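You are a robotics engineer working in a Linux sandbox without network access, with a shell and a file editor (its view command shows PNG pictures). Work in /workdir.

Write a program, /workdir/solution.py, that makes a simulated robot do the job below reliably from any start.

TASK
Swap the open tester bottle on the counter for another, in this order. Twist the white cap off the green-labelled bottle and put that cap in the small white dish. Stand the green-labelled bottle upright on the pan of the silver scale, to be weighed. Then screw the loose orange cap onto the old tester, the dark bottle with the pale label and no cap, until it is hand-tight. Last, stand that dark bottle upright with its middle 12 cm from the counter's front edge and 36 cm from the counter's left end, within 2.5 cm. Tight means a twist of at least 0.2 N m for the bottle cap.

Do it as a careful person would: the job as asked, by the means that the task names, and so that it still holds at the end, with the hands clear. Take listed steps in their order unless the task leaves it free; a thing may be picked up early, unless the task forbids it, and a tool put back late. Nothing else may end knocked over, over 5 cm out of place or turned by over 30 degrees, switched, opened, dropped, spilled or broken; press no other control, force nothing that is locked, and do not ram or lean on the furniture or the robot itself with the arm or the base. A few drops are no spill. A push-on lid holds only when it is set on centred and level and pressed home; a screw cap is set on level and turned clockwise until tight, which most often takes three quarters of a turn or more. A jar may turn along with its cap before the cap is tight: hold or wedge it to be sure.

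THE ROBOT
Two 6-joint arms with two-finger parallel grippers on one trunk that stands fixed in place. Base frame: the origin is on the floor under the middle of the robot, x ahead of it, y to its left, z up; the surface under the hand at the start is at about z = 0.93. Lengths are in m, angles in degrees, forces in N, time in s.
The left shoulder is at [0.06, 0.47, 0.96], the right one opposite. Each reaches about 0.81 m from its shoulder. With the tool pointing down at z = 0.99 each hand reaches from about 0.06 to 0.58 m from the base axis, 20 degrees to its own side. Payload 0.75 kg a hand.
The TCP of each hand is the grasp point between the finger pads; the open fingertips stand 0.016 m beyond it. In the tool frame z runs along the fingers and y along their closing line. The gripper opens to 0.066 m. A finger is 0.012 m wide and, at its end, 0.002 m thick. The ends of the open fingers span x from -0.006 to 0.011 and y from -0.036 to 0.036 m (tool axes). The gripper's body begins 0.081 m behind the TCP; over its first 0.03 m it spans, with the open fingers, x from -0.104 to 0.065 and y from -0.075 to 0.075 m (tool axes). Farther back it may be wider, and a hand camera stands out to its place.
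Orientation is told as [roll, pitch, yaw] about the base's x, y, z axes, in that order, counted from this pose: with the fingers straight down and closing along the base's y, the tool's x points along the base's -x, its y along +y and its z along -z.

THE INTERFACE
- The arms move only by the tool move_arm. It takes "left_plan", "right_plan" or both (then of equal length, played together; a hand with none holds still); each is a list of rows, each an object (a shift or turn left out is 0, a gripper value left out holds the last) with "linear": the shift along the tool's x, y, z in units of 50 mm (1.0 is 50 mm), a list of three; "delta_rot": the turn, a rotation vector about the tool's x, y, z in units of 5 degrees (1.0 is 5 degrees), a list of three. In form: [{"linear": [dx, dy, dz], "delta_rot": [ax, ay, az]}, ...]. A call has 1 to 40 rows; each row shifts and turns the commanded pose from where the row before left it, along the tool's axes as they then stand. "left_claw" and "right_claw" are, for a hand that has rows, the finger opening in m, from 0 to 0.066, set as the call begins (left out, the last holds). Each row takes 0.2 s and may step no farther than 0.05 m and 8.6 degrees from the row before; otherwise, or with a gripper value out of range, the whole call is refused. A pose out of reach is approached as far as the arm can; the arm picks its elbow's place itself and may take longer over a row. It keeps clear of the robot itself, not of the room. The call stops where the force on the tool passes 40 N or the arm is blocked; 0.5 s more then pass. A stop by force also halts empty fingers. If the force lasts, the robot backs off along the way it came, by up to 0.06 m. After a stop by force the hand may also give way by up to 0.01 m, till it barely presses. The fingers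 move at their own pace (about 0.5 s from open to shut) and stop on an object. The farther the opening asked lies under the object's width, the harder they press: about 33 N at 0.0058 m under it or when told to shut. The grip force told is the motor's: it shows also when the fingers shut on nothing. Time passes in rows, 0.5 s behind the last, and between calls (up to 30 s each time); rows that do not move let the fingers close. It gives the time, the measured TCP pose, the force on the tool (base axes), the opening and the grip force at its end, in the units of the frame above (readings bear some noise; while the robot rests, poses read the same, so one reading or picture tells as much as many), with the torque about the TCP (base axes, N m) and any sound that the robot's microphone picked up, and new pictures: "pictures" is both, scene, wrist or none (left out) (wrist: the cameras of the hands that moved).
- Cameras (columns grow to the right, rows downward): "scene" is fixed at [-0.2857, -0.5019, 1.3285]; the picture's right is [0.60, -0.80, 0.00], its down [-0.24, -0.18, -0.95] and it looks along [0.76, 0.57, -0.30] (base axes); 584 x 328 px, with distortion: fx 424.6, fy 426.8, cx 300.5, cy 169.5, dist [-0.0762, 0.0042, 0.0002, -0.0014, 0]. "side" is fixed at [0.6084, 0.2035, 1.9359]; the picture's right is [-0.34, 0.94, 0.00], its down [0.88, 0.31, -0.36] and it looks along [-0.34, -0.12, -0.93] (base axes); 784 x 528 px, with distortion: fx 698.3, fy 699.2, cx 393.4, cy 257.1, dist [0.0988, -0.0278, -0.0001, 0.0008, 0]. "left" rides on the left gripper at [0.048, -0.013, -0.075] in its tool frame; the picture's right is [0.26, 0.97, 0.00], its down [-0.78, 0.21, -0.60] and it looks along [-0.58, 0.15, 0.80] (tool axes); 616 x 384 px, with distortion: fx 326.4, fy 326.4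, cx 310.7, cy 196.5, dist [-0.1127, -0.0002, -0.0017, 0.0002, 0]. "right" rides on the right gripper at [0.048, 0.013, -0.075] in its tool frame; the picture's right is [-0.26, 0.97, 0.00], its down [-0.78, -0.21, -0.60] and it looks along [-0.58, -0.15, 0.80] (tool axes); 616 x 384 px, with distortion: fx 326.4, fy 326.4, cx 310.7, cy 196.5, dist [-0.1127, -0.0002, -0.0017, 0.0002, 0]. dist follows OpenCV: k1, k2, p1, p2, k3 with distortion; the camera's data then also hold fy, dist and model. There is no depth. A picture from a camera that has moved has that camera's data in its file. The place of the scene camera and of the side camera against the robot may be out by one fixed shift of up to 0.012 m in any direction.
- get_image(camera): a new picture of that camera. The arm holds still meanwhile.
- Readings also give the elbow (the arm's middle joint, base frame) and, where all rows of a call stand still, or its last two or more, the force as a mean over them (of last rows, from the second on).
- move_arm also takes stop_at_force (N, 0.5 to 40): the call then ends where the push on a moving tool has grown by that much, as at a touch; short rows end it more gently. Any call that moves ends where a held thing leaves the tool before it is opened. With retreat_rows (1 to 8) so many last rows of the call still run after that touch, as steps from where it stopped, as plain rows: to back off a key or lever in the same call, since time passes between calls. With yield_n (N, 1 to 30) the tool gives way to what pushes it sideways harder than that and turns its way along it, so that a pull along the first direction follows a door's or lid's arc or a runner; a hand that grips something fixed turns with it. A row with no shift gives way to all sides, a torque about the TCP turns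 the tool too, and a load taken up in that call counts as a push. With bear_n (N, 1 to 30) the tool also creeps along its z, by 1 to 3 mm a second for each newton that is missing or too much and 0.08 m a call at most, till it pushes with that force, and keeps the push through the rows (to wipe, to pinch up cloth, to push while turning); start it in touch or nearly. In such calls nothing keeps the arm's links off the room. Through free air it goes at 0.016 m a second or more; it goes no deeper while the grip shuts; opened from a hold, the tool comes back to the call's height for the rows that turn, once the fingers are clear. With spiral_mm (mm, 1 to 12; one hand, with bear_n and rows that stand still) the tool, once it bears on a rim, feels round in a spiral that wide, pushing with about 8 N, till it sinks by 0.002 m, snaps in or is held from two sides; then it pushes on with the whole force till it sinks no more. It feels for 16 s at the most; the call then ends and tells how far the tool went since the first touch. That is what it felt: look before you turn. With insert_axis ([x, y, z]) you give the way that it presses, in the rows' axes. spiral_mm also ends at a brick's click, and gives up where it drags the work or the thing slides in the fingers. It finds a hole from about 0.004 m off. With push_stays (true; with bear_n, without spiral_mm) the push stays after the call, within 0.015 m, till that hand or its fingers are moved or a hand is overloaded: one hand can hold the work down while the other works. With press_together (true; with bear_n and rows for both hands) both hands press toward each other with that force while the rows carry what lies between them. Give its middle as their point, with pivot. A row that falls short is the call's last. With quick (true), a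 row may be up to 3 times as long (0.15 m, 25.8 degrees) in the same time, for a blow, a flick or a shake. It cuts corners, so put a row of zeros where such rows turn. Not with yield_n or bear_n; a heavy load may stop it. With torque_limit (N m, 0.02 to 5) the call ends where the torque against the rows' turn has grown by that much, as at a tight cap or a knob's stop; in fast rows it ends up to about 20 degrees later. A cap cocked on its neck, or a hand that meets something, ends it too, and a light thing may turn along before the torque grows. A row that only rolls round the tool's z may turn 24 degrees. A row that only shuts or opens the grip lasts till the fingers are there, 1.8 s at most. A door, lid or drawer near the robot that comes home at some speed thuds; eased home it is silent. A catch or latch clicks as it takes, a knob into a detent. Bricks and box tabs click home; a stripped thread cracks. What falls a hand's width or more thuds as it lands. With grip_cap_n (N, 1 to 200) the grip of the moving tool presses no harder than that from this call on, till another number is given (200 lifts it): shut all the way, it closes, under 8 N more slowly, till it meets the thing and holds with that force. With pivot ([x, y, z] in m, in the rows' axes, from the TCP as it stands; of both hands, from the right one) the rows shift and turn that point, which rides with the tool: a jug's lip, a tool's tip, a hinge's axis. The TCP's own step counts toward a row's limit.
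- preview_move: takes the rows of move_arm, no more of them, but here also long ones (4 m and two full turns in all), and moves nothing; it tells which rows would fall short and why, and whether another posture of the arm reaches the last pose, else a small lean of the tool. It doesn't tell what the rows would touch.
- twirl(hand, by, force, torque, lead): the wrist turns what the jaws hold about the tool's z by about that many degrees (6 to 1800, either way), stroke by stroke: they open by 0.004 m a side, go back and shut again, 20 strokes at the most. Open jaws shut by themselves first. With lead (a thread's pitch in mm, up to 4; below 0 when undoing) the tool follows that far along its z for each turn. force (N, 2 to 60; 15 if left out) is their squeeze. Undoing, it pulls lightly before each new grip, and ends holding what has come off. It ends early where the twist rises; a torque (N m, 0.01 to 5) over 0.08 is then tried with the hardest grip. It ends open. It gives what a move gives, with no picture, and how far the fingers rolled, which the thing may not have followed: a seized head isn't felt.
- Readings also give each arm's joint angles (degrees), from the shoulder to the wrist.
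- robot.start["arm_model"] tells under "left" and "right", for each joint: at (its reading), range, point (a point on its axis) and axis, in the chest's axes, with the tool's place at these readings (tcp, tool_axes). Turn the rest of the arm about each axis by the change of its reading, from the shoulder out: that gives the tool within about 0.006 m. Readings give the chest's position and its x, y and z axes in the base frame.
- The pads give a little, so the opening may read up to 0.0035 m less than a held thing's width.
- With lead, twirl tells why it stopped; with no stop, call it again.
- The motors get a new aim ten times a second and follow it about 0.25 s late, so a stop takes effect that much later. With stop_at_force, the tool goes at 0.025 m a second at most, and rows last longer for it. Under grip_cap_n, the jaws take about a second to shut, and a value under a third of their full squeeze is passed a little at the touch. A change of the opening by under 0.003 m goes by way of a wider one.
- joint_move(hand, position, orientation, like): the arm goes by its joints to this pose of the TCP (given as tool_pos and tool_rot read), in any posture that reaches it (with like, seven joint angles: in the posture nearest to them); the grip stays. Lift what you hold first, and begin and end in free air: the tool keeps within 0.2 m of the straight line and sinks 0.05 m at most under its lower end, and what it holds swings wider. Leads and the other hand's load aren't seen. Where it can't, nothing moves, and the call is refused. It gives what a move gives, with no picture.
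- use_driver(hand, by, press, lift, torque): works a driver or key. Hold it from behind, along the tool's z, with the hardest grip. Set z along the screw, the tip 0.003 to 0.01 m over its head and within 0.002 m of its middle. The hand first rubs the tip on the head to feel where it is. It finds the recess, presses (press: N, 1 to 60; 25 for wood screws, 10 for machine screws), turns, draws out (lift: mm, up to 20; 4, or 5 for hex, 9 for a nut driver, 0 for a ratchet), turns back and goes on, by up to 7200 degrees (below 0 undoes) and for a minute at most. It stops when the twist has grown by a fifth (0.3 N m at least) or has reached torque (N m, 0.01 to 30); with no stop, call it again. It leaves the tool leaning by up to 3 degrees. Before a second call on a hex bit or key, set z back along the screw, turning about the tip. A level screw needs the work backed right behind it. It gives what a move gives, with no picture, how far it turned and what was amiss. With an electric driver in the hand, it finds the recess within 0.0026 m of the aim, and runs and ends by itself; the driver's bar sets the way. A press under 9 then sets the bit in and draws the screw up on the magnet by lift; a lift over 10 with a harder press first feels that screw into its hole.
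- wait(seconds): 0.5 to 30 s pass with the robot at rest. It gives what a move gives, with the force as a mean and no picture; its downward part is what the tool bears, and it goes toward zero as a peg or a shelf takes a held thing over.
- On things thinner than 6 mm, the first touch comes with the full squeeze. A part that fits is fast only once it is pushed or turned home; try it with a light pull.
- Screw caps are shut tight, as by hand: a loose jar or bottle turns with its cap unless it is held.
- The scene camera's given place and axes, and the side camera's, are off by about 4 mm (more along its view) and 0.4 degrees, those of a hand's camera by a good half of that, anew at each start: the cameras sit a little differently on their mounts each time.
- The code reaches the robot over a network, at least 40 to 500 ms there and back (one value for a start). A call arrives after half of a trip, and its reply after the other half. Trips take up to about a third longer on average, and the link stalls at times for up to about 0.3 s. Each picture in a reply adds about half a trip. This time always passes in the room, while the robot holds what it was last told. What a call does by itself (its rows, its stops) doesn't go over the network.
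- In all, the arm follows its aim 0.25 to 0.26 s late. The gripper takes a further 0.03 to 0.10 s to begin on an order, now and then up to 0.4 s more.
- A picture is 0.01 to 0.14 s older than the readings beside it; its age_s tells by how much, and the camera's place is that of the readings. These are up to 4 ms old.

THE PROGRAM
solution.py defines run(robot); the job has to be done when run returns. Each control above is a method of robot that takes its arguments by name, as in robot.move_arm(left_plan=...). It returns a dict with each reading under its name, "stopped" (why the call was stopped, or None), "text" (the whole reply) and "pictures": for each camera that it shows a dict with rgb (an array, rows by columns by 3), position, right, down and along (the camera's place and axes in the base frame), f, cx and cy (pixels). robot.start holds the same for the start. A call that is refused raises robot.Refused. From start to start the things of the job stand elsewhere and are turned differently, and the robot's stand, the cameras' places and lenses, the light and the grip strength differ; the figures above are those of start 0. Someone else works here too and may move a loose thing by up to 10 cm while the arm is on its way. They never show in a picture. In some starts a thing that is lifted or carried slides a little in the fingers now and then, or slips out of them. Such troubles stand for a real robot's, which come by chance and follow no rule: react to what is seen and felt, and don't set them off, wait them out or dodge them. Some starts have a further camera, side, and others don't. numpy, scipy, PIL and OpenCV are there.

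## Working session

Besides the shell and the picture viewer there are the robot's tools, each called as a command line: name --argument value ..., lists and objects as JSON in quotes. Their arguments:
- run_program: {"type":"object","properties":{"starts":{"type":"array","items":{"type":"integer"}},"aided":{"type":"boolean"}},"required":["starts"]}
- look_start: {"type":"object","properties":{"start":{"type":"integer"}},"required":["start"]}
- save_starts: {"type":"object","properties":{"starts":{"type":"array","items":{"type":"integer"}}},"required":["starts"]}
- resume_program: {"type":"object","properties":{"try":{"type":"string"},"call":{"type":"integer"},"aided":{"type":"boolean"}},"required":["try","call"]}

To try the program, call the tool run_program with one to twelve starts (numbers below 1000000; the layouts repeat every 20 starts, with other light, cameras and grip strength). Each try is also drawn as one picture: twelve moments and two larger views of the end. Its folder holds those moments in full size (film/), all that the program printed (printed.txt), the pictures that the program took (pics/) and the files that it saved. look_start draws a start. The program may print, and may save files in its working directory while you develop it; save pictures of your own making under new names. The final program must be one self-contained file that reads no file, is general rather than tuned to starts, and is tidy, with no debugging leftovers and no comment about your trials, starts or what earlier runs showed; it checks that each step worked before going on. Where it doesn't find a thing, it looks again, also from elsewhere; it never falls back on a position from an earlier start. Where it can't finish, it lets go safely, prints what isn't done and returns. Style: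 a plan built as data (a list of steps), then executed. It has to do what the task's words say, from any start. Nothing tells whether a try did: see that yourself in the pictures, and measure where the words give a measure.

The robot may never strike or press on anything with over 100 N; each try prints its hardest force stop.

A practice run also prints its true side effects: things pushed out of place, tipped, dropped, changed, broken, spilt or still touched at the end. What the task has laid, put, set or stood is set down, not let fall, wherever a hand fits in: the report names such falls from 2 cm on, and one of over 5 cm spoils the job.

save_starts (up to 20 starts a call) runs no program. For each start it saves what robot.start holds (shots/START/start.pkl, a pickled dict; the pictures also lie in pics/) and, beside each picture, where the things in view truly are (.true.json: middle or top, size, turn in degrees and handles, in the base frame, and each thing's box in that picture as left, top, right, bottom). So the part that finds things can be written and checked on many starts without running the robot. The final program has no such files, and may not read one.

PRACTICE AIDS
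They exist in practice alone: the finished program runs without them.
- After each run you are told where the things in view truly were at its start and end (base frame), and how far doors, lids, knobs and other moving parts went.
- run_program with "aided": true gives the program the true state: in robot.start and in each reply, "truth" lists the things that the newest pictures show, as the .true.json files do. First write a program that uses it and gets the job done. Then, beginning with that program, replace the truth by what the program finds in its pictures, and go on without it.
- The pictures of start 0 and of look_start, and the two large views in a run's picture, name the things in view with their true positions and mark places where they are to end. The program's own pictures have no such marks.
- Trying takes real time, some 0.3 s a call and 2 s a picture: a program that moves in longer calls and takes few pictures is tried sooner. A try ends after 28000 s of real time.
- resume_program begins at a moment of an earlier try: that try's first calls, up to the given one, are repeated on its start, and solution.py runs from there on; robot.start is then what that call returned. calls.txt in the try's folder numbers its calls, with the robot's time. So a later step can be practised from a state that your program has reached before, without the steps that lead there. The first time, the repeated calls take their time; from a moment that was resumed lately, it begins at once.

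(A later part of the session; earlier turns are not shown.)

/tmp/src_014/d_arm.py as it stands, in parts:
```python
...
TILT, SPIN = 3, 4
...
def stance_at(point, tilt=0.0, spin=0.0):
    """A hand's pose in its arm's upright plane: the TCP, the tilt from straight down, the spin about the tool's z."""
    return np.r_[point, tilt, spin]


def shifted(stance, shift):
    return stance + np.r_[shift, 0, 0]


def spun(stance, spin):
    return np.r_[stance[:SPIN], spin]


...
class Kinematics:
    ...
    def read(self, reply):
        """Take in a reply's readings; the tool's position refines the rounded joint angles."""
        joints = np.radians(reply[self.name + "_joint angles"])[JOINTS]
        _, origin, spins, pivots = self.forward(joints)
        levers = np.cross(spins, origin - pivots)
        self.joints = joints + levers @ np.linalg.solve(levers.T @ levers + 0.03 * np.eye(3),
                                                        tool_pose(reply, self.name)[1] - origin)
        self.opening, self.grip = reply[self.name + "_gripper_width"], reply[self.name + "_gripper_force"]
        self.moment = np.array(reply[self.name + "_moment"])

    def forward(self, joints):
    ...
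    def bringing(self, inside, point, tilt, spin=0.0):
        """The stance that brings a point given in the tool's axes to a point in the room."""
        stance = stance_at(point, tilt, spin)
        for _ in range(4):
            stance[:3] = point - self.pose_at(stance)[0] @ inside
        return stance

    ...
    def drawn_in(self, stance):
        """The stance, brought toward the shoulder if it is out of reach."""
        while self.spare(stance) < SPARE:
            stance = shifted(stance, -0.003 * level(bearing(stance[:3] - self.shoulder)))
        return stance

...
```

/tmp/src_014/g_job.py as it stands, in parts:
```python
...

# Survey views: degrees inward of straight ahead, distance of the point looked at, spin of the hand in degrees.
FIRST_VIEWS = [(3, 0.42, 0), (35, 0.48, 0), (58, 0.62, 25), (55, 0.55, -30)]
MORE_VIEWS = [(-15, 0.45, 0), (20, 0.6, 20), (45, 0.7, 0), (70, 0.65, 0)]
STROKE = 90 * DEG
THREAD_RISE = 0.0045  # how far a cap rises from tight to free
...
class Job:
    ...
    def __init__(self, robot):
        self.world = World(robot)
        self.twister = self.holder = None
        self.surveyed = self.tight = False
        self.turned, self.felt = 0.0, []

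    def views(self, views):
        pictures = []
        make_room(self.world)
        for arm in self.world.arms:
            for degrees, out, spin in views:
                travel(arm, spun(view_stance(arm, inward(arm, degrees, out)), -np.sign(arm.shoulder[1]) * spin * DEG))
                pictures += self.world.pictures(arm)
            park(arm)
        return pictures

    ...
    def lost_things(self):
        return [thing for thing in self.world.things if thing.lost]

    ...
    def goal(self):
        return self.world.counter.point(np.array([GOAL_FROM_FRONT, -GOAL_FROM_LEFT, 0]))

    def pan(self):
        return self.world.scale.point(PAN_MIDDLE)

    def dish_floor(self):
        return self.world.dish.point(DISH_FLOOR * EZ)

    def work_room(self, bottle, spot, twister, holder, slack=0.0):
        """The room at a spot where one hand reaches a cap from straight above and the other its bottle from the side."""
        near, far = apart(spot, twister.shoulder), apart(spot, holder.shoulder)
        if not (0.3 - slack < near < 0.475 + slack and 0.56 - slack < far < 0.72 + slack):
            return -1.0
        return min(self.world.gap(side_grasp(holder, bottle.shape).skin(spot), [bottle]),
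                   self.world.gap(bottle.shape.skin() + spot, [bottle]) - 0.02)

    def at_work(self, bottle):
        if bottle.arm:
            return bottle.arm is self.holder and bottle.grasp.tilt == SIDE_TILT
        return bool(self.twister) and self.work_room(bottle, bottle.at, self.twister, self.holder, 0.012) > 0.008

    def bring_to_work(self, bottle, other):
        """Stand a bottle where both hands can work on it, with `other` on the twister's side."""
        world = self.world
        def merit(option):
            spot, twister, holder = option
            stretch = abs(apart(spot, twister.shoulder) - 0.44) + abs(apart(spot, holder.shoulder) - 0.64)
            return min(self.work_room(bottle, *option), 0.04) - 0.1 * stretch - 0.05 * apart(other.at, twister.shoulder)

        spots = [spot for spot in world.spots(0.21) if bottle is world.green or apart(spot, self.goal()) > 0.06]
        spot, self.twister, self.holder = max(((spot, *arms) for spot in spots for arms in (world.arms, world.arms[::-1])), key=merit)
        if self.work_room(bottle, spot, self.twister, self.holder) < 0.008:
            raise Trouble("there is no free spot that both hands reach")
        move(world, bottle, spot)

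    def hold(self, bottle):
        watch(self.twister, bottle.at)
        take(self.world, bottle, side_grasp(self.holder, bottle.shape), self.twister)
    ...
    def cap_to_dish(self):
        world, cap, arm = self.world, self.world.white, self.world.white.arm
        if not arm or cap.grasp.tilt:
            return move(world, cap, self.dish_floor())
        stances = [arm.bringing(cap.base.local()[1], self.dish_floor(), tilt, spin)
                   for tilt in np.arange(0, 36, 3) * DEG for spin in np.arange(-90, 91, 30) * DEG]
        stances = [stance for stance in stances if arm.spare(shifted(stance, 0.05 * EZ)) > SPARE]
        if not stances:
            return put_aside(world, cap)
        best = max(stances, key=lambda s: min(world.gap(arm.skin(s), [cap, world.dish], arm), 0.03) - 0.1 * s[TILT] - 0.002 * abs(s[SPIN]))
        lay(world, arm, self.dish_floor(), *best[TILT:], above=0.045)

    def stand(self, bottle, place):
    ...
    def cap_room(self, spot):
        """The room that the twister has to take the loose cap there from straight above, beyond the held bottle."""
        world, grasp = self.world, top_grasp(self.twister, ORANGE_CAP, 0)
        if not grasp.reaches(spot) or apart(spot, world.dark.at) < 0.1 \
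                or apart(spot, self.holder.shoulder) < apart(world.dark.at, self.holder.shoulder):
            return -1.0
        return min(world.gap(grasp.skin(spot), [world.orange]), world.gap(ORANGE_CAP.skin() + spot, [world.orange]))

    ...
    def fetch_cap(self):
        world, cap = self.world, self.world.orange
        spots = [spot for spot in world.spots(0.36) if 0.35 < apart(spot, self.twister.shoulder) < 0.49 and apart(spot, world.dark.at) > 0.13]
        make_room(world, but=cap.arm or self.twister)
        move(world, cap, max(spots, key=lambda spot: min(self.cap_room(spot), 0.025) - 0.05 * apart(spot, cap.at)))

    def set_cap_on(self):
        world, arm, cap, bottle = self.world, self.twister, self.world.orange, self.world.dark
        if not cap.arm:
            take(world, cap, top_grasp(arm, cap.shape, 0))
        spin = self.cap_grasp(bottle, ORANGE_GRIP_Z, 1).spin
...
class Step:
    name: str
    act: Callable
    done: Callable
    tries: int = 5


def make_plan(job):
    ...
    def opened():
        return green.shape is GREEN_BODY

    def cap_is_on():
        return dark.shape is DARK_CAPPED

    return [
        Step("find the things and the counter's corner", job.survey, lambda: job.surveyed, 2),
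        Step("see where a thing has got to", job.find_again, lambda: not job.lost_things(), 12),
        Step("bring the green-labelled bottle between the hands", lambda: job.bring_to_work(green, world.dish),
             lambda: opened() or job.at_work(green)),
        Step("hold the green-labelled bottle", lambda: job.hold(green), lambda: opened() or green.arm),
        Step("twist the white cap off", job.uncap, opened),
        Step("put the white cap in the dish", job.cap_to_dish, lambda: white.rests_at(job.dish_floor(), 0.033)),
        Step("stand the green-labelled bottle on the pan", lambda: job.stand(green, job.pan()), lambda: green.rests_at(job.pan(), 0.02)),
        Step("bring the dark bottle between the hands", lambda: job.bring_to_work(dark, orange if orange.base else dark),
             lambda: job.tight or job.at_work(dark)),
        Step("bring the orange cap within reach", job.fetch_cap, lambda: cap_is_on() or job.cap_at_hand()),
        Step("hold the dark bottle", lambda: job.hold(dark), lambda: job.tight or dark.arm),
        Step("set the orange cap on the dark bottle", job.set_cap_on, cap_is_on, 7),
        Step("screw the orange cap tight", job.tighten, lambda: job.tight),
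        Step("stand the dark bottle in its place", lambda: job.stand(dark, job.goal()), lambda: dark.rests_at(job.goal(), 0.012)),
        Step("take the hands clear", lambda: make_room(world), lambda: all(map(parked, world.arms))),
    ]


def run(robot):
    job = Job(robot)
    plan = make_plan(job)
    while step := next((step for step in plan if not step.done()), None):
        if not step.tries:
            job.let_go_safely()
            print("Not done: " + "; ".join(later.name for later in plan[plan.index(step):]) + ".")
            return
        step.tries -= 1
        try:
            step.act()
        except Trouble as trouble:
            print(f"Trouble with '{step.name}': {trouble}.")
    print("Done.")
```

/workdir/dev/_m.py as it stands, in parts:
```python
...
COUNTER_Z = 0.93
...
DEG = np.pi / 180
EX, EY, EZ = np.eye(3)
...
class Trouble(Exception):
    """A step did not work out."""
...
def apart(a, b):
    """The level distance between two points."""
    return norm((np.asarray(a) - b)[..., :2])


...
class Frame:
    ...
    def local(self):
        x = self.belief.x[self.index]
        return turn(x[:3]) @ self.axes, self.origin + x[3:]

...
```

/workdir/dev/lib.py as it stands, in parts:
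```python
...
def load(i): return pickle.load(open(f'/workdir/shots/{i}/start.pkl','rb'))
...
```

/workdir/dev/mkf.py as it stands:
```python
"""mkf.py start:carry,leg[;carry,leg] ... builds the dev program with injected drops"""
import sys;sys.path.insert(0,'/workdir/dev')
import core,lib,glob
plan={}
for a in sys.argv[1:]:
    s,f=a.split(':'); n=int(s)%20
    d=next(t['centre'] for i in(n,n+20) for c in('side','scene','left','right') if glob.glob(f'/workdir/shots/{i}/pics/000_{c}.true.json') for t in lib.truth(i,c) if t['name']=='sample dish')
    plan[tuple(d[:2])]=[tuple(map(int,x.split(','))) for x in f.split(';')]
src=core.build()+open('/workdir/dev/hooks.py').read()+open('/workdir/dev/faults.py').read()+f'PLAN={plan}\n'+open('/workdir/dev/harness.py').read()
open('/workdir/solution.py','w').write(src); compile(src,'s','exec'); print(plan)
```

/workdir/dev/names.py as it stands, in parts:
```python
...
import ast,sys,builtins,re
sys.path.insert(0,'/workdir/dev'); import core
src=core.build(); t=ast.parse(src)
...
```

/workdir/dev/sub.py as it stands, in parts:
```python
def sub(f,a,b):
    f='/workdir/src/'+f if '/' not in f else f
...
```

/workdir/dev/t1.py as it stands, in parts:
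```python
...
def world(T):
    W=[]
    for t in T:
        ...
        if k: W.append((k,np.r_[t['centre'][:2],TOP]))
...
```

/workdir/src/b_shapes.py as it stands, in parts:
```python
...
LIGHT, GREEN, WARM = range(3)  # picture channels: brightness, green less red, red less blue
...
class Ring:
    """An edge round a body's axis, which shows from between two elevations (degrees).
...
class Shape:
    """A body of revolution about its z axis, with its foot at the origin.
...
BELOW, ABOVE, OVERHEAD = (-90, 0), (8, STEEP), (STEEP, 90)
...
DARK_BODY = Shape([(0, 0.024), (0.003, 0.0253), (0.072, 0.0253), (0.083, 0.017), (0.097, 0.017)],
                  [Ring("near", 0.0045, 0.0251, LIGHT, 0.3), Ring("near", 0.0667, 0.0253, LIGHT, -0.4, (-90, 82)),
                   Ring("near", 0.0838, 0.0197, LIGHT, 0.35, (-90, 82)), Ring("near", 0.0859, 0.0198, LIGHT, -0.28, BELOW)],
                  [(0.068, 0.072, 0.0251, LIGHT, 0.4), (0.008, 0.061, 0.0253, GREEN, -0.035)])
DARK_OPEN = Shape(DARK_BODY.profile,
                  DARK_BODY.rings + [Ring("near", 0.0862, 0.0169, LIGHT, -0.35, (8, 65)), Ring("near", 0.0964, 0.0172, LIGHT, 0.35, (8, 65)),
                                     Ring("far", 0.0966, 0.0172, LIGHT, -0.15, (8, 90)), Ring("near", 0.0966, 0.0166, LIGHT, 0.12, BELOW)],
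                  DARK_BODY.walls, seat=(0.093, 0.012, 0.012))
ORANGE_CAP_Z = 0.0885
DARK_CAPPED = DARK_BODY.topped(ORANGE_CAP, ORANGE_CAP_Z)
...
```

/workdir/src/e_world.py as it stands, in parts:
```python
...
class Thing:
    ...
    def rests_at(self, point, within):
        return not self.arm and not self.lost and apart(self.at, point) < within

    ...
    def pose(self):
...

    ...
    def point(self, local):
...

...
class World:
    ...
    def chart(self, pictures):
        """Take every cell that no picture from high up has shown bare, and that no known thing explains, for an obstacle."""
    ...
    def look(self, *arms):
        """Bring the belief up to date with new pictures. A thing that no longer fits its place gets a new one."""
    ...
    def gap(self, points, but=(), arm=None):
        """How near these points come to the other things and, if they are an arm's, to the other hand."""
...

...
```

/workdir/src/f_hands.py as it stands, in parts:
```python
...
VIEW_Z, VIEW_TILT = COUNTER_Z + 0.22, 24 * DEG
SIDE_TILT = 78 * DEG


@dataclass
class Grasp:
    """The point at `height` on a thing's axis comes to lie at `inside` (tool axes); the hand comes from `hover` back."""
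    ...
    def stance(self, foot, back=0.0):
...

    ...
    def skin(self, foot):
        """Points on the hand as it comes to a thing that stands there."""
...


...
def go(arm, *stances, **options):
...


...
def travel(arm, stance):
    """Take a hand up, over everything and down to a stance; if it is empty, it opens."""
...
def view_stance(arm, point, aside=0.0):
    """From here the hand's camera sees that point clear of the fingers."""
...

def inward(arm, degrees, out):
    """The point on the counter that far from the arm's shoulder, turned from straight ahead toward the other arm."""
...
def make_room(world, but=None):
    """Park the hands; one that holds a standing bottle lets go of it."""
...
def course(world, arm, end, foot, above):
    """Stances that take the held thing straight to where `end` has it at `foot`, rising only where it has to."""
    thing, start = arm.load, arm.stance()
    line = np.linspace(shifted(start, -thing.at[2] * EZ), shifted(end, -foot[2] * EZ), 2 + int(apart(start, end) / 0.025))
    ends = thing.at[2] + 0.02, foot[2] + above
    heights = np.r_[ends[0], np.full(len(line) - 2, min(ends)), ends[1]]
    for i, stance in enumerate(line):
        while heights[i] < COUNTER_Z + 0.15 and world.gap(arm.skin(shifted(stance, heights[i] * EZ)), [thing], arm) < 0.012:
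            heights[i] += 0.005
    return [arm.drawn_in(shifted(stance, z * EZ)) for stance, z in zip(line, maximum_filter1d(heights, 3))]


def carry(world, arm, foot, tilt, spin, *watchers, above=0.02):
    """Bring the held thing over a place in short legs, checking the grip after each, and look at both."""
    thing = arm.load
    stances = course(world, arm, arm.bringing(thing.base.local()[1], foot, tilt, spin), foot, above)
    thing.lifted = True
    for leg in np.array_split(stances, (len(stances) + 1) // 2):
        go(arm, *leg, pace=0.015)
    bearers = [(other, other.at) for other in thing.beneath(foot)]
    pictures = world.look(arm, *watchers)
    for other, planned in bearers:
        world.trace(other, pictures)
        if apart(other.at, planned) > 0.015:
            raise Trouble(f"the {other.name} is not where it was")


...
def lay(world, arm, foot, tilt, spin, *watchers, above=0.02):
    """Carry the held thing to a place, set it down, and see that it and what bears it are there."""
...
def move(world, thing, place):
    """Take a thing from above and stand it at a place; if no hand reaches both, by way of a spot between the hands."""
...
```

```bash
cd /workdir && cp -r src /tmp/src_015 && cat > /tmp/e1.py <<'EOF'
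import sys;sys.path.insert(0,'/workdir/dev')
from sub import sub
sub('g_job.py','''# Survey views: degrees inward of straight ahead, distance of the point looked at, spin of the hand in degrees.
FIRST_VIEWS = [(3, 0.42, 0), (35, 0.48, 0), (58, 0.62, 25), (55, 0.55, -30)]
MORE_VIEWS = [(-15, 0.45, 0), (20, 0.6, 20), (45, 0.7, 0), (70, 0.65, 0)]
''','''# Survey views: degrees inward of straight ahead, distance of the point looked at, the hand's tilt and spin in degrees.
FIRST_VIEWS = [(3, 0.42, 24, 0), (35, 0.48, 24, 0), (58, 0.62, 24, 25), (55, 0.55, 24, -30), (58, 0.5, 0, 5), (42, 0.4, 0, -20)]
MORE_VIEWS = [(-15, 0.45, 24, 0), (20, 0.6, 24, 20), (45, 0.7, 24, 0), (70, 0.65, 24, 0), (50, 0.58, 5, -10), (20, 0.4, 0, -30)]
''')
sub('g_job.py','''            for degrees, out, spin in views:
                travel(arm, spun(view_stance(arm, inward(arm, degrees, out)), -np.sign(arm.shoulder[1]) * spin * DEG))
''','''            for degrees, out, tilt, spin in views:
                place = view_stance(arm, inward(arm, degrees, out))[:3]
                travel(arm, arm.drawn_in(stance_at(place, tilt * DEG, -np.sign(arm.shoulder[1]) * spin * DEG)))
''')
sub('g_job.py','''        self.twister = self.holder = None
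''','''        self.twister = self.holder = self.cramped = None
''')
sub('g_job.py','''            return min(self.work_room(bottle, *option), 0.04) - 0.1 * stretch - 0.05 * apart(other.at, twister.shoulder)

        spots = [spot for spot in world.spots(0.21) if bottle is world.green or apart(spot, self.goal()) > 0.06]
        spot, self.twister, self.holder = max(((spot, *arms) for spot in spots for arms in (world.arms, world.arms[::-1])), key=merit)
        if self.work_room(bottle, spot, self.twister, self.holder) < 0.008:
            raise Trouble("there is no free spot that both hands reach")
''','''            return min(self.work_room(bottle, *option), 0.04) - 0.1 * stretch - 0.05 * apart(other.at, twister.shoulder)

        spots = [spot for spot in world.spots(0.21) if bottle is world.green or apart(spot, self.goal()) > 0.06]
        roles = [arms for arms in (world.arms, world.arms[::-1]) if arms[0] is not self.cramped]
        spot, self.twister, self.holder = max(((spot, *arms) for spot in spots for arms in roles), key=merit)
        if self.work_room(bottle, spot, self.twister, self.holder) < 0.008:
            self.cramped = None
            world.chart(self.views(MORE_VIEWS))
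            raise Trouble("there is no free spot that both hands reach")
''')
sub('g_job.py','''    def at_work(self, bottle):
        if bottle.arm:
            return bottle.arm is self.holder and bottle.grasp.tilt == SIDE_TILT
        return bool(self.twister) and self.work_room(bottle, bottle.at, self.twister, self.holder, 0.012) > 0.008
''','''    def at_work(self, bottle):
        if self.twister in (None, self.cramped):
            return False
        if bottle.arm:
            return bottle.arm is self.holder and bottle.grasp.tilt == SIDE_TILT
        return self.work_room(bottle, bottle.at, self.twister, self.holder, 0.012) > 0.008
''')
sub('g_job.py','''        spots = [spot for spot in world.spots(0.36) if 0.35 < apart(spot, self.twister.shoulder) < 0.49 and apart(spot, world.dark.at) > 0.13]
        make_room(world, but=cap.arm or self.twister)
        move(world, cap, max(spots, key=lambda spot: min(self.cap_room(spot), 0.025) - 0.05 * apart(spot, cap.at)))
''','''        spots = [spot for spot in world.spots(0.36) if 0.35 < apart(spot, self.twister.shoulder) < 0.49
                 and apart(spot, world.dark.at) > 0.13 and self.cap_room(spot) > 0.009]
        if not spots:
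            self.cramped = self.twister
            raise Trouble(f"the {self.twister.name} hand has no room to take the orange cap")
        make_room(world, but=cap.arm or self.twister)
        move(world, cap, max(spots, key=lambda spot: min(self.cap_room(spot), 0.025) - 0.05 * apart(spot, cap.at)))
''')
sub('g_job.py','''        best = max(stances, key=lambda s: min(world.gap(arm.skin(s), [cap, world.dish], arm), 0.03) - 0.1 * s[TILT] - 0.002 * abs(s[SPIN]))
        lay(world, arm, self.dish_floor(), *best[TILT:], above=0.045)
''','''
        def merit(stance):
            room = world.gap(arm.skin(stance), [cap, world.dish], arm)
            return min(room, 0.03) - 0.1 * stance[TILT] - 0.002 * abs(stance[SPIN])

        lay(world, arm, self.dish_floor(), *max(stances, key=merit)[TILT:], above=0.045)
''')
sub('g_job.py','''    tries: int = 5
''','''    tries: int = 5
    asked: bool = False  # one of the task's own steps, not only a means to one
''')
sub('g_job.py','''lambda: not job.lost_things(), 12),''','''lambda: not job.lost_things(), 8),''')
sub('g_job.py','''job.uncap, opened),''','''job.uncap, opened, asked=True),''')
sub('g_job.py','''lambda: white.rests_at(job.dish_floor(), 0.033)),''','''lambda: white.rests_at(job.dish_floor(), 0.033), asked=True),''')
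sub('g_job.py''',''' lambda: green.rests_at(job.pan(), 0.02)),''','''
             lambda: green.rests_at(job.pan(), 0.02), asked=True),''')
sub('g_job.py','''job.tighten, lambda: job.tight),''','''job.tighten, lambda: job.tight, asked=True),''')
sub('g_job.py',''' lambda: dark.rests_at(job.goal(), 0.012)),''','''
             lambda: dark.rests_at(job.goal(), 0.012), asked=True),''')
sub('g_job.py','''            print("Not done: " + "; ".join(later.name for later in plan[plan.index(step):]) + ".")
''','''            undone = [each.name for each in plan if each is step or each.asked and not (job.surveyed and each.done())]
            print("Not done: " + "; ".join(undone) + ".")
''')
sub('e_world.py','''        return not self.arm and not self.lost and apart(self.at, point) < within''','''        return bool(self.base) and not self.arm and not self.lost and apart(self.at, point) < within''')
sub('d_arm.py','''        self.opening, self.grip = reply[self.name + "_gripper_width"], reply[self.name + "_gripper_force"]
        self.moment = np.array(reply[self.name + "_moment"])
''','''        self.opening, self.moment = reply[self.name + "_gripper_width"], np.array(reply[self.name + "_moment"])
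''')
sub('f_hands.py','''        while heights[i] < COUNTER_Z + 0.15 and world.gap(arm.skin(shifted(stance, heights[i] * EZ)), [thing], arm) < 0.012:
''','''        while heights[i] < COUNTER_Z + 0.15 and world.gap(arm.skin(shifted(stance, (heights[i] - SAG) * EZ)), [thing], arm) < 0.012:
''')
sub('f_hands.py','''SIDE_TILT = 78 * DEG
''','''SIDE_TILT = 78 * DEG
SAG = 0.008  # allowance for a carried thing that hangs lower than thought
''')
sub('f_hands.py','''    """Bring the held thing over a place in short legs, checking the grip after each, and look at both."""
    thing = arm.load
    stances = course(world, arm, arm.bringing(thing.base.local()[1], foot, tilt, spin), foot, above)
    thing.lifted = True
    for leg in np.array_split(stances, (len(stances) + 1) // 2):
        go(arm, *leg, pace=0.015)
''','''    """Bring the held thing over a place in short legs, checking the grip after each, and look at both.

    Before a bottle goes over something, a look tells whether it has slid and must be lifted higher.
    """
    thing, inside = arm.load, arm.load.base.local()[1]
    stances = course(world, arm, arm.bringing(inside, foot, tilt, spin), foot, above)
    thing.lifted, last = True, np.inf
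    for leg in np.array_split(stances, (len(stances) + 1) // 2):
        if thing.shape.tall and leg[:, 2].max() > last + 0.004:
            world.look(arm, *watchers)
        slid, last = arm.pose()[0][2] @ (inside - thing.base.local()[1]), leg[-1, 2]
        go(arm, *(arm.drawn_in(shifted(stance, max(slid, 0) * EZ)) for stance in leg), pace=0.015)
''')
EOF
python3 /tmp/e1.py && python3 dev/mk.py all && python3 dev/names.py; grep -h "course.*green" runs/014_*/dbg.txt
```

```text
unbound []
unused ['_', 'run']
long [(218, 141), (219, 139), (1090, 132), (1148, 131), (1193, 133), (1337, 132)]
```

```bash
cd /workdir && grep -h "course.*green" runs/015_*/dbg.txt; for n in 218 219 1090 1148 1193 1337; do sed -n ${n}p solution.py; done; awk 'length>120' solution.py | wc -l; awk 'length>125' solution.py | wc -l
```

```text
  course 32 green r tilt 20 [19, 19, 19, 19, 19, 19, 19, 19]
  course 127 green l tilt 35 [20, 20, 30, 30, 30, 30, 30, 30, 30, 37, 37]
  course 32 green r tilt 20 [20, 20, 19, 19, 19, 19, 19, 19]
  course 137 green l tilt 35 [20, 20, 20, 20, 30, 30, 30, 30, 30, 35, 35, 38, 38]
  course 33 green r tilt 20 [20, 20, 19, 19, 19, 19, 19, 19]
  course 103 green l tilt 78 [20, 20, 20, 20, 30, 30, 30, 30, 30, 30, 30, 38, 38]
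  course 32 green r tilt 20 [20, 20, 19, 19, 19, 19, 19, 19]
  course 104 green l tilt 78 [19, 19, 34, 34, 34, 34, 34, 34, 34, 38, 38]
  course 31 green r tilt 20 [19, 19, 19, 19, 19, 19, 20, 20]
  course 101 green l tilt 78 [20, 20, 20, 20, 20, 25, 30, 30, 30, 30, 30, 38, 38]
  course 32 green r tilt 20 [20, 20, 19, 19, 19, 19, 19, 19]
  course 100 green l tilt 78 [20, 20, 20, 20, 30, 30, 30, 30, 30, 30, 30, 38, 38]
  course 32 green r tilt 20 [20, 20, 19, 19, 19, 19, 19, 19]
  course 107 green l tilt 78 [20, 20, 30, 30, 30, 30, 30, 30, 30, 38, 38]
                  DARK_BODY.rings + [Ring("near", 0.0862, 0.0169, LIGHT, -0.35, (8, 65)), Ring("near", 0.0964, 0.0172, LIGHT, 0.35, (8, 65)),
                                     Ring("far", 0.0966, 0.0172, LIGHT, -0.15, (8, 90)), Ring("near", 0.0966, 0.0166, LIGHT, 0.12, BELOW)],
            poses = [(swing @ axes, tcp + swing @ (origin - tcp) - slide * EZ) for swing in map(turn, np.outer(swings, tool[:, 1]))]
        return [self.counter.point(np.array([x, -y, 0])) for x in np.arange(0.06, depth, 0.02) for y in np.arange(0.06, 0.9, 0.02)]
    return Grasp(arm, shape.height - 0.0105 + 0.004 * np.sin(tilt), np.array([0.001, 0, 0.0155]), 2 * shape.radius, tilt, spin, 0.06)
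        while heights[i] < COUNTER_Z + 0.15 and world.gap(arm.skin(shifted(stance, (heights[i] - SAG) * EZ)), [thing], arm) < 0.012:
40
16
```

```bash
cd /workdir && cat > /tmp/e2.py <<'EOF'
import sys;sys.path.insert(0,'/workdir/dev')
from sub import sub
sub('b_shapes.py','''DARK_OPEN = Shape(DARK_BODY.profile,
                  DARK_BODY.rings + [Ring("near", 0.0862, 0.0169, LIGHT, -0.35, (8, 65)), Ring("near", 0.0964, 0.0172, LIGHT, 0.35, (8, 65)),
                                     Ring("far", 0.0966, 0.0172, LIGHT, -0.15, (8, 90)), Ring("near", 0.0966, 0.0166, LIGHT, 0.12, BELOW)],
                  DARK_BODY.walls, seat=(0.093, 0.012, 0.012))
''','''OPEN_NECK = [Ring("near", 0.0862, 0.0169, LIGHT, -0.35, (8, 65)), Ring("near", 0.0964, 0.0172, LIGHT, 0.35, (8, 65)),
             Ring("far", 0.0966, 0.0172, LIGHT, -0.15, (8, 90)), Ring("near", 0.0966, 0.0166, LIGHT, 0.12, BELOW)]
DARK_OPEN = replace(DARK_BODY, rings=DARK_BODY.rings + OPEN_NECK, seat=(0.093, 0.012, 0.012))
''')
sub('e_world.py','''            poses = [(swing @ axes, tcp + swing @ (origin - tcp) - slide * EZ) for swing in map(turn, np.outer(swings, tool[:, 1]))]
''','''            poses = [(swing @ axes, tcp + swing @ (origin - tcp) - slide * EZ)
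                     for swing in map(turn, np.outer(swings, tool[:, 1]))]
''')
sub('e_world.py','''        return [self.counter.point(np.array([x, -y, 0])) for x in np.arange(0.06, depth, 0.02) for y in np.arange(0.06, 0.9, 0.02)]
''','''        grid = [(x, -y, 0) for x in np.arange(0.06, depth, 0.02) for y in np.arange(0.06, 0.9, 0.02)]
        return list(self.counter.point(np.array(grid)))
''')
sub('f_hands.py','''    return Grasp(arm, shape.height - 0.0105 + 0.004 * np.sin(tilt), np.array([0.001, 0, 0.0155]), 2 * shape.radius, tilt, spin, 0.06)
''','''    height = shape.height - 0.0105 + 0.004 * np.sin(tilt)
    return Grasp(arm, height, np.array([0.001, 0, 0.0155]), 2 * shape.radius, tilt, spin, 0.06)
''')
sub('f_hands.py','''        while heights[i] < COUNTER_Z + 0.15 and world.gap(arm.skin(shifted(stance, (heights[i] - SAG) * EZ)), [thing], arm) < 0.012:
''','''        skin = arm.skin(stance)
        while heights[i] < COUNTER_Z + 0.15 and world.gap(skin + (heights[i] - SAG) * EZ, [thing], arm) < 0.012:
''')
EOF
python3 /tmp/e2.py && python3 dev/mk.py all && python3 dev/names.py && python3 dev/mkf.py 34:6,4
```

```text
unbound []
unused ['_', 'run']
long []
{(0.424, -0.284): [(6, 4)]}
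```

run_program --starts '[36,34,32,37,38,39]' --aided true

```text
start 36: the program ran to its end; ended at 520 s after 268 calls; force stops 0; side effects: none; picture: runs/016_start36/film.png
truly, at the start (base frame, m): spirulina bottle middle [0.45, -0.16, 0.974], turned -90.0 degrees; bottle cap middle [0.45, -0.16, 1.013], turned -90.0 degrees; sample dish middle [0.329, -0.362, 0.947], turned -2.0 degrees; scale pan top [0.498, 0.02, 0.948], turned -90.0 degrees; lutein bottle middle [0.567, -0.185, 0.979], turned -58.0 degrees; scale tare button middle [0.394, -0.035, 0.949], slid to -0.0 (shut 0.0, open 0.002); bottle cap middle [0.57, -0.31, 0.936], turned -90.0 degrees; scale middle [0.48, 0.02, 0.939], turned -90.0 degrees; bottle cap middle [0.675, -0.28, 1.008], turned 66.0 degrees; bottle cap middle [0.545, -0.55, 1.036], turned -30.0 degrees
truly, at the end (base frame, m): spirulina bottle middle [0.498, 0.019, 0.992], turned -49.0 degrees; bottle cap middle [0.328, -0.361, 0.946], turned -127.0 degrees; sample dish middle [0.329, -0.362, 0.947], turned -2.0 degrees; scale pan top [0.498, 0.02, 0.948], turned -90.0 degrees; lutein bottle middle [0.35, -0.202, 0.979], turned -26.0 degrees; bottle cap middle [0.35, -0.202, 1.024], turned 145.0 degrees; bottle cap middle [0.545, -0.55, 1.036], turned -30.0 degrees; collagen bottle middle [0.545, -0.55, 0.987], turned -30.0 degrees; scale tare button middle [0.394, -0.035, 0.949], slid to -0.0 (shut 0.0, open 0.002); bottle cap middle [0.67, -0.43, 1.008], turned -80.0 degrees; bottle cap middle [0.675, -0.28, 1.008], turned 66.0 degrees; sample bottle middle [0.67, -0.43, 0.971], turned -80.0 degrees; sample bottle middle [0.675, -0.28, 0.971], turned 66.0 degrees; bottle cap middle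 [0.56, -0.68, 1.016], turned -15.0 degrees; bottle cap middle [0.64, -0.59, 1.008], turned 40.0 degrees; scale middle [0.48, 0.02, 0.939], turned -90.0 degrees
truly, parts that move: scale tare button slides from 0 (shut) to 2 (open) mm: -0 at the start, -0 to -0 on the way, -0 at the end; printer power switch turns from -12 (shut) to 12 (open) degrees: 12 at the start, 12 to 12 on the way, 12 at the end; print button slides from 0 (shut) to 3 (open) mm: -0 at the start, -0 to -0 on the way, -0 at the end; cards drawer slides from 0 (shut) to 400 (open) mm: 0 at the start, 0 to 0 on the way, 0 at the end; spray bottle trigger turns from 0 (shut) to 20 (open) degrees: -0 at the start, -0 to -0 on the way, -0 at the end; printer lid turns from 0 (shut) to 105 (open) degrees: -0 at the start, -0 to -0 on the way, -0 at the end
Trouble with 'hold the dark bottle': the dark bottle is not where it was.
Done.
calls 269 pics 59 cpu 39

start 34: the program ran to its end; ended at 658 s after 351 calls; force stops 0; side effects: none; picture: runs/016_start34/film.png
truly, at the start (base frame, m): spirulina bottle middle [0.45, -0.11, 0.974], turned -90.0 degrees; bottle cap middle [0.45, -0.11, 1.013], turned -90.0 degrees; sample dish middle [0.424, -0.284, 0.947], turned -83.0 degrees; scale pan top [0.498, 0.07, 0.948], turned -90.0 degrees; lutein bottle middle [0.545, -0.149, 0.979], turned -51.0 degrees; stocking counter top [0.61, -0.552, 0.93], turned -90.0 degrees; bottle cap middle [0.545, -0.5, 1.036], turned -30.0 degrees; bottle cap middle [0.57, -0.26, 0.936], turned -90.0 degrees; collagen bottle middle [0.545, -0.5, 0.987], turned -30.0 degrees; scale tare button middle [0.394, 0.015, 0.949], slid to -0.0 (shut 0.0, open 0.002); bottle cap middle [0.675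, -0.23, 1.008], turned 66.0 degrees; bottle cap middle [0.67, -0.38, 1.008], turned -80.0 degrees; sample bottle middle [0.675, -0.23, 0.971], turned 66.0 degrees; sample bottle middle [0.67, -0.38, 0.971], turned -80.0 degrees; bottle cap middle [0.64, -0.54, 1.008], turned 40.0 degrees
truly, at the end (base frame, m): spirulina bottle middle [0.5, 0.069, 0.992], turned -50.0 degrees; bottle cap middle [0.424, -0.283, 0.946], turned 146.0 degrees; sample dish middle [0.424, -0.284, 0.947], turned -83.0 degrees; scale pan top [0.498, 0.07, 0.948], turned -90.0 degrees; lutein bottle middle [0.35, -0.151, 0.979], turned -25.0 degrees; stocking counter top [0.61, -0.552, 0.93], turned -90.0 degrees; bottle cap middle [0.35, -0.151, 1.025], turned 96.0 degrees; bottle cap middle [0.545, -0.5, 1.036], turned -30.0 degrees; collagen bottle middle [0.545, -0.5, 0.987], turned -30.0 degrees; bottle cap middle [0.67, -0.38, 1.008], turned -80.0 degrees; bottle cap middle [0.56, -0.63, 1.016], turned -15.0 degrees; scale middle [0.48, 0.07, 0.939], turned -90.0 degrees; bottle cap middle [0.64, -0.54, 1.008], turned 40.0 degrees; scale tare button middle [0.394, 0.015, 0.949], slid to -0.0 (shut 0.0, open 0.002); sample bottle middle [0.67, -0.38, 0.971], turned -80.0 degrees; calcium bottle middle [0.56, -0.63, 0.976], turned -15.0 degrees
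truly, parts that move: scale tare button slides from 0 (shut) to 2 (open) mm: -0 at the start, -0 to -0 on the way, -0 at the end; printer power switch turns from -12 (shut) to 12 (open) degrees: 12 at the start, 12 to 12 on the way, 12 at the end; print button slides from 0 (shut) to 3 (open) mm: -0 at the start, -0 to -0 on the way, -0 at the end; cards drawer slides from 0 (shut) to 400 (open) mm: 0 at the start, 0 to 0 on the way, 0 at the end; spray bottle trigger turns from 0 (shut) to 20 (open) degrees: -0 at the start, -0 to -0 on the way, -0 at the end; rolls drawer slides from 0 (shut) to 400 (open) mm: 0 at the start, 0 to 0 on the way, 0 at the end
Trouble with 'set the orange cap on the dark bottle': the orange cap slipped out of the fingers.
Trouble with 'bring the orange cap within reach': the left hand has no room to take the orange cap.
Done.
calls 352 pics 75 cpu 44

start 32: the program ran to its end; ended at 538 s after 278 calls; force stops 0; side effects: none; picture: runs/016_start32/film.png
truly, at the start (base frame, m): spirulina bottle middle [0.45, -0.11, 0.974], turned -90.0 degrees; bottle cap middle [0.45, -0.11, 1.013], turned -90.0 degrees; sample dish middle [0.432, -0.268, 0.947], turned 120.0 degrees; scale pan top [0.498, 0.07, 0.948], turned -90.0 degrees; lutein bottle middle [0.576, -0.131, 0.979], turned 166.0 degrees; scale tare button middle [0.394, 0.015, 0.949], slid to -0.0 (shut 0.0, open 0.002); bottle cap middle [0.57, -0.26, 0.936], turned -90.0 degrees; scale middle [0.48, 0.07, 0.939], turned -90.0 degrees; bottle cap middle [0.545, -0.5, 1.036], turned -30.0 degrees; bottle cap middle [0.675, -0.23, 1.008], turned 66.0 degrees; collagen bottle middle [0.545, -0.5, 0.987], turned -30.0 degrees; sample bottle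 middle [0.675, -0.23, 0.971], turned 66.0 degrees
truly, at the end (base frame, m): spirulina bottle middle [0.501, 0.069, 0.992], turned -50.0 degrees; bottle cap middle [0.432, -0.268, 0.946], turned 146.0 degrees; sample dish middle [0.433, -0.268, 0.947], turned 120.0 degrees; scale pan top [0.498, 0.07, 0.948], turned -90.0 degrees; lutein bottle middle [0.349, -0.151, 0.979], turned -174.0 degrees; stocking counter top [0.61, -0.552, 0.93], turned -90.0 degrees; bottle cap middle [0.349, -0.151, 1.025], turned 149.0 degrees; bottle cap middle [0.545, -0.5, 1.036], turned -30.0 degrees; collagen bottle middle [0.545, -0.5, 0.987], turned -30.0 degrees; scale middle [0.48, 0.07, 0.939], turned -90.0 degrees; bottle cap middle [0.56, -0.63, 1.016], turned -15.0 degrees; bottle cap middle [0.67, -0.38, 1.008], turned -80.0 degrees; scale tare button middle [0.394, 0.015, 0.949], slid to -0.0 (shut 0.0, open 0.002); bottle cap middle [0.64, -0.54, 1.008], turned 40.0 degrees; calcium bottle middle [0.56, -0.63, 0.976], turned -15.0 degrees; sample bottle middle [0.67, -0.38, 0.971], turned -80.0 degrees
truly, parts that move: scale tare button slides from 0 (shut) to 2 (open) mm: -0 at the start, -0 to -0 on the way, -0 at the end; printer power switch turns from -12 (shut) to 12 (open) degrees: 12 at the start, 12 to 12 on the way, 12 at the end; print button slides from 0 (shut) to 3 (open) mm: -0 at the start, -0 to -0 on the way, -0 at the end; cards drawer slides from 0 (shut) to 400 (open) mm: 0 at the start, 0 to 0 on the way, 0 at the end; spray bottle trigger turns from 0 (shut) to 20 (open) degrees: -0 at the start, -0 to -0 on the way, -0 at the end; printer lid turns from 0 (shut) to 105 (open) degrees: -0 at the start, -0 to -0 on the way, -0 at the end
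Trouble with 'bring the dark bottle between the hands': the dark bottle is not where it was.
Done.
calls 279 pics 58 cpu 39

start 37: the program ran to its end; ended at 533 s after 274 calls; force stops 0; side effects: none; picture: runs/016_start37/film.png
truly, at the start (base frame, m): spirulina bottle middle [0.45, -0.16, 0.974], turned -90.0 degrees; bottle cap middle [0.45, -0.16, 1.013], turned -90.0 degrees; sample dish middle [0.458, -0.432, 0.947], turned -91.0 degrees; scale pan top [0.498, 0.02, 0.948], turned -90.0 degrees; lutein bottle middle [0.578, -0.194, 0.979], turned -45.0 degrees; stocking counter top [0.61, -0.602, 0.93], turned -90.0 degrees; scale tare button middle [0.394, -0.035, 0.949], slid to -0.0 (shut 0.0, open 0.002); bottle cap middle [0.57, -0.31, 0.936], turned -90.0 degrees; bottle cap middle [0.545, -0.55, 1.036], turned -30.0 degrees; bottle cap middle [0.675, -0.28, 1.008], turned 66.0 degrees; collagen bottle middle [0.545, -0.55, 0.987], turned -30.0 degrees; bottle cap middle [0.67, -0.43, 1.008], turned -80.0 degrees; scale middle [0.48, 0.02, 0.939], turned -90.0 degrees; sample bottle middle [0.675, -0.28, 0.971], turned 66.0 degrees
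truly, at the end (base frame, m): spirulina bottle middle [0.499, 0.02, 0.992], turned -51.0 degrees; bottle cap middle [0.459, -0.432, 0.946], turned 124.0 degrees; sample dish middle [0.458, -0.432, 0.947], turned -91.0 degrees; scale pan top [0.498, 0.02, 0.948], turned -90.0 degrees; lutein bottle middle [0.349, -0.2, 0.979], turned -15.0 degrees; stocking counter top [0.61, -0.602, 0.93], turned -90.0 degrees; bottle cap middle [0.349, -0.2, 1.025], turned 154.0 degrees; bottle cap middle [0.545, -0.55, 1.036], turned -30.0 degrees; collagen bottle middle [0.545, -0.55, 0.987], turned -30.0 degrees; scale tare button middle [0.394, -0.035, 0.949], slid to -0.0 (shut 0.0, open 0.002); bottle cap middle [0.67, -0.43, 1.008], turned -80.0 degrees; bottle cap middle [0.675, -0.28, 1.008], turned 66.0 degrees; sample bottle middle [0.67, -0.43, 0.971], turned -80.0 degrees; sample bottle middle [0.675, -0.28, 0.971], turned 66.0 degrees; bottle cap middle [0.56, -0.68, 1.016], turned -15.0 degrees; bottle cap middle [0.64, -0.59, 1.008], turned 40.0 degrees
truly, parts that move: scale tare button slides from 0 (shut) to 2 (open) mm: -0 at the start, -0 to -0 on the way, -0 at the end; printer power switch turns from -12 (shut) to 12 (open) degrees: 12 at the start, 12 to 12 on the way, 12 at the end; print button slides from 0 (shut) to 3 (open) mm: -0 at the start, -0 to -0 on the way, -0 at the end; cards drawer slides from 0 (shut) to 400 (open) mm: 0 at the start, 0 to 0 on the way, 0 at the end; spray bottle trigger turns from 0 (shut) to 20 (open) degrees: -0 at the start, -0 to -0 on the way, -0 at the end
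Done.
calls 275 pics 57 cpu 37

start 38: the program ran to its end; ended at 517 s after 295 calls; force stops 0; side effects: none; picture: runs/016_start38/film.png
truly, at the start (base frame, m): spirulina bottle middle [0.45, -0.11, 0.974], turned -90.0 degrees; bottle cap middle [0.45, -0.11, 1.013], turned -90.0 degrees; sample dish middle [0.401, -0.332, 0.947], turned -144.0 degrees; scale pan top [0.498, 0.07, 0.948], turned -90.0 degrees; lutein bottle middle [0.57, -0.145, 0.979], turned 56.0 degrees; stocking counter top [0.61, -0.551, 0.93], turned -90.0 degrees; scale tare button middle [0.394, 0.015, 0.949], slid to -0.0 (shut 0.0, open 0.002); bottle cap middle [0.57, -0.26, 0.936], turned -90.0 degrees; scale middle [0.48, 0.07, 0.939], turned -90.0 degrees; bottle cap middle [0.545, -0.5, 1.036], turned -30.0 degrees; bottle cap middle [0.675, -0.23, 1.008], turned 66.0 degrees; sample bottle middle [0.675, -0.23, 0.971], turned 66.0 degrees; collagen bottle middle [0.545, -0.5, 0.987], turned -30.0 degrees; bottle cap middle [0.67, -0.38, 1.008], turned -80.0 degrees
truly, at the end (base frame, m): spirulina bottle middle [0.499, 0.07, 0.992], turned -53.0 degrees; bottle cap middle [0.401, -0.332, 0.946], turned 142.0 degrees; sample dish middle [0.401, -0.332, 0.947], turned -144.0 degrees; scale pan top [0.498, 0.07, 0.948], turned -90.0 degrees; lutein bottle middle [0.348, -0.15, 0.979], turned 90.0 degrees; stocking counter top [0.61, -0.551, 0.93], turned -90.0 degrees; bottle cap middle [0.348, -0.15, 1.025], turned 149.0 degrees; bottle cap middle [0.545, -0.5, 1.036], turned -30.0 degrees; collagen bottle middle [0.545, -0.5, 0.987], turned -30.0 degrees; bottle cap middle [0.67, -0.38, 1.008], turned -80.0 degrees; bottle cap middle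 [0.56, -0.63, 1.016], turned -15.0 degrees; scale middle [0.48, 0.07, 0.939], turned -90.0 degrees; scale tare button middle [0.394, 0.015, 0.949], slid to -0.0 (shut 0.0, open 0.002); bottle cap middle [0.64, -0.54, 1.008], turned 40.0 degrees; sample bottle middle [0.67, -0.38, 0.971], turned -80.0 degrees; calcium bottle middle [0.56, -0.63, 0.976], turned -15.0 degrees
truly, parts that move: scale tare button slides from 0 (shut) to 2 (open) mm: -0 at the start, -0 to -0 on the way, -0 at the end; printer power switch turns from -12 (shut) to 12 (open) degrees: 12 at the start, 12 to 12 on the way, 12 at the end; print button slides from 0 (shut) to 3 (open) mm: -0 at the start, -0 to -0 on the way, -0 at the end; cards drawer slides from 0 (shut) to 400 (open) mm: 0 at the start, 0 to 0 on the way, 0 at the end; spray bottle trigger turns from 0 (shut) to 20 (open) degrees: -0 at the start, -0 to -0 on the way, -0 at the end
Trouble with 'hold the dark bottle': the dark bottle is not where it was.
Done.
calls 296 pics 63 cpu 39

start 39: the program ran to its end; ended at 537 s after 289 calls; force stops 0; side effects: none; picture: runs/016_start39/film.png
truly, at the start (base frame, m): spirulina bottle middle [0.5, -0.11, 0.974], turned -90.0 degrees; bottle cap middle [0.5, -0.11, 1.013], turned -90.0 degrees; sample dish middle [0.453, -0.36, 0.947], turned 109.0 degrees; scale pan top [0.548, 0.07, 0.948], turned -90.0 degrees; lutein bottle middle [0.595, -0.13, 0.979], turned -22.0 degrees; stocking counter top [0.66, -0.552, 0.93], turned -90.0 degrees; scale tare button middle [0.444, 0.015, 0.949], slid to -0.0 (shut 0.0, open 0.002); bottle cap middle [0.62, -0.26, 0.936], turned -90.0 degrees; scale middle [0.53, 0.07, 0.939], turned -90.0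 degrees; bottle cap middle [0.595, -0.5, 1.036], turned -30.0 degrees
truly, at the end (base frame, m): spirulina bottle middle [0.55, 0.071, 0.992], turned -52.0 degrees; bottle cap middle [0.454, -0.36, 0.946], turned 137.0 degrees; sample dish middle [0.453, -0.36, 0.947], turned 109.0 degrees; scale pan top [0.548, 0.07, 0.948], turned -90.0 degrees; lutein bottle middle [0.399, -0.151, 0.979], turned 0.0 degrees; stocking counter top [0.66, -0.552, 0.93], turned -90.0 degrees; bottle cap middle [0.399, -0.151, 1.025], turned 148.0 degrees; bottle cap middle [0.595, -0.5, 1.036], turned -30.0 degrees; collagen bottle middle [0.595, -0.5, 0.987], turned -30.0 degrees; scale tare button middle [0.444, 0.015, 0.949], slid to -0.0 (shut 0.0, open 0.002); scale middle [0.53, 0.07, 0.939], turned -90.0 degrees; bottle cap middle [0.61, -0.63, 1.016], turned -15.0 degrees; bottle cap middle [0.72, -0.38, 1.008], turned -80.0 degrees
truly, parts that move: scale tare button slides from 0 (shut) to 2 (open) mm: -0 at the start, -0 to -0 on the way, -0 at the end; spray bottle trigger turns from 0 (shut) to 20 (open) degrees: -0 at the start, -0 to -0 on the way, -0 at the end; print button slides from 0 (shut) to 3 (open) mm: -0 at the start, -0 to -0 on the way, -0 at the end; printer power switch turns from -12 (shut) to 12 (open) degrees: 12 at the start, 12 to 12 on the way, 12 at the end; cards drawer slides from 0 (shut) to 400 (open) mm: 0 at the start, 0 to 0 on the way, 0 at the end
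Done.
calls 290 pics 69 cpu 43
```

```bash
cd /workdir && ls runs | tail -7 && python3 dev/slide.py '016_*' | sed 's/| [0-9]*:cap18 slid[^|]*//g' | cut -c1-250; for s in 36 38; do echo == $s; grep -v '^  tw' runs/016_start$s/dbg.txt | cut -c1-130 | grep -B8 -A10 TROUBLE; done; grep -h "course.*green" runs/016_*/dbg.txt
```

```text
015_start36
016_start32
016_start34
016_start36
016_start37
016_start38
016_start39
016_start32 | grip 32 | 127:lut moved [10 51  0]
016_start34 | grip 33
016_start36 | grip 33 | 170:lut moved [  4 -59   0]
016_start37 | grip 30 | 40:spi moved [-46  12   1] | 41:spi moved [-47  15  -1] | 42:spi moved [-48  14   1] 
016_start38 | grip 28 | 170:lut moved [86 39  0]
016_start39 | grip 33 
== 36
  look 150 r ora* -3,-8,0
  look 152 r ora* -3,-8,0
  course 155 orang r tilt 15 [19, 19, 19, 20, 20]
  look 158 r ora*^ -5,-6,1
  look 164 r ora* -4,-7,0
STEP 165 hold the dark bottle right
  look 169 r gre* 5,-3,0 | dis* -5,-4,0 | dar* 0,-2,0 | ora* -4,-7,0
  look 171 l dar -4,57,0
TROUBLE 172 the dark bottle is not where it was
STEP 173 hold the dark bottle right
  look 177 r gre* 5,-3,0 | dis* -4,-4,0 | dar* -1,-2,0 | ora* -4,-7,0
  look 179 l dar* -1,-2,0
  look 181 l dar* -1,-2,0
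STEP 185 set the orange cap on the dark bottle right
  look 186 r dar^ -1,-2,-1 | ora* -4,-7,0
  look 188 r dar^ -1,-3,-1 | ora* -4,-7,0
  course 191 orang r tilt 0 [19, 19, 19, 19, 19, 19, 19, 19, 29, 109, 119, 121, 121]
  look 198 r dar*^ -1,-3,0 | ora*^ -2,-2,1 t1 | REL [ 0.4  2.3 22.3]
  look 200 rl dar*^ -2,-3,1 | ora*^ -2,-3,1 t1 | REL [-0.3 -0.3 12.4]
== 38
  look 150 r gre 9,1,0 | ora* 1,-4,0
  look 152 r gre 9,1,0 | ora* 1,-4,0
  course 156 orang r tilt 15 [19, 19, 20, 20]
  look 158 r gre 9,1,0 | ora*^ 1,-4,1 t1
  look 164 r gre 9,1,0 | ora* 1,-4,0
STEP 165 hold the dark bottle right
  look 169 r gre* 9,1,0 | whi* 0,-3,0 | dis* 0,-2,0 | dar* 5,0,0 | ora* 1,-4,0
  look 171 l gre 9,1,0 | dar -81,-39,0
TROUBLE 172 the dark bottle is not where it was
STEP 173 bring the dark bottle between the hands right
  look 177 r gre* 8,1,0 | dar* 5,-1,0
  look 180 r gre* 8,1,0 | dar* 5,-1,0
  course 185 dark  r tilt 20 [20, 20, 19, 19, 19, 19]
  look 188 r dar*^ 4,-2,1
  look 194 r gre* 8,1,0 | dar* 5,0,0
STEP 195 hold the dark bottle right
  look 199 r gre* 8,1,0 | whi* 0,-2,0 | dis* 0,-2,0 | dar* 5,0,0 | ora* 1,-3,0
  look 201 l dar* 4,0,0
  look 203 l dar* 4,0,0
  course 40 green r tilt 20 [20, 20, 19, 19, 19, 19, 19, 19]
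  course 109 green l tilt 78 [20, 20, 20, 20, 40, 40, 40, 40, 40, 40, 40, 43, 43]
  course 40 green r tilt 20 [20, 20, 20, 20, 20, 20, 20, 20]
  course 109 green l tilt 78 [20, 20, 20, 20, 41, 41, 41, 41, 41, 41, 41, 43, 43]
  course 40 green r tilt 20 [20, 20, 20, 20, 20, 20, 20, 20]
  course 109 green l tilt 78 [22, 22, 42, 42, 42, 42, 42, 42, 42, 43, 43]
  course 39 green r tilt 20 [20, 20, 19, 19, 19, 19, 19, 19]
  course 110 green l tilt 78 [20, 20, 40, 40, 40, 40, 40, 40, 40, 43, 43]
  course 40 green r tilt 20 [20, 20, 20, 20, 20, 20, 20]
  course 109 green l tilt 78 [20, 20, 20, 20, 40, 40, 40, 40, 40, 40, 43, 43]
  course 69 green r tilt 20 [20, 20, 19, 19, 19, 19, 19, 19]
  course 140 green l tilt 78 [20, 20, 20, 20, 40, 40, 40, 40, 40, 40, 40, 43, 43]
```

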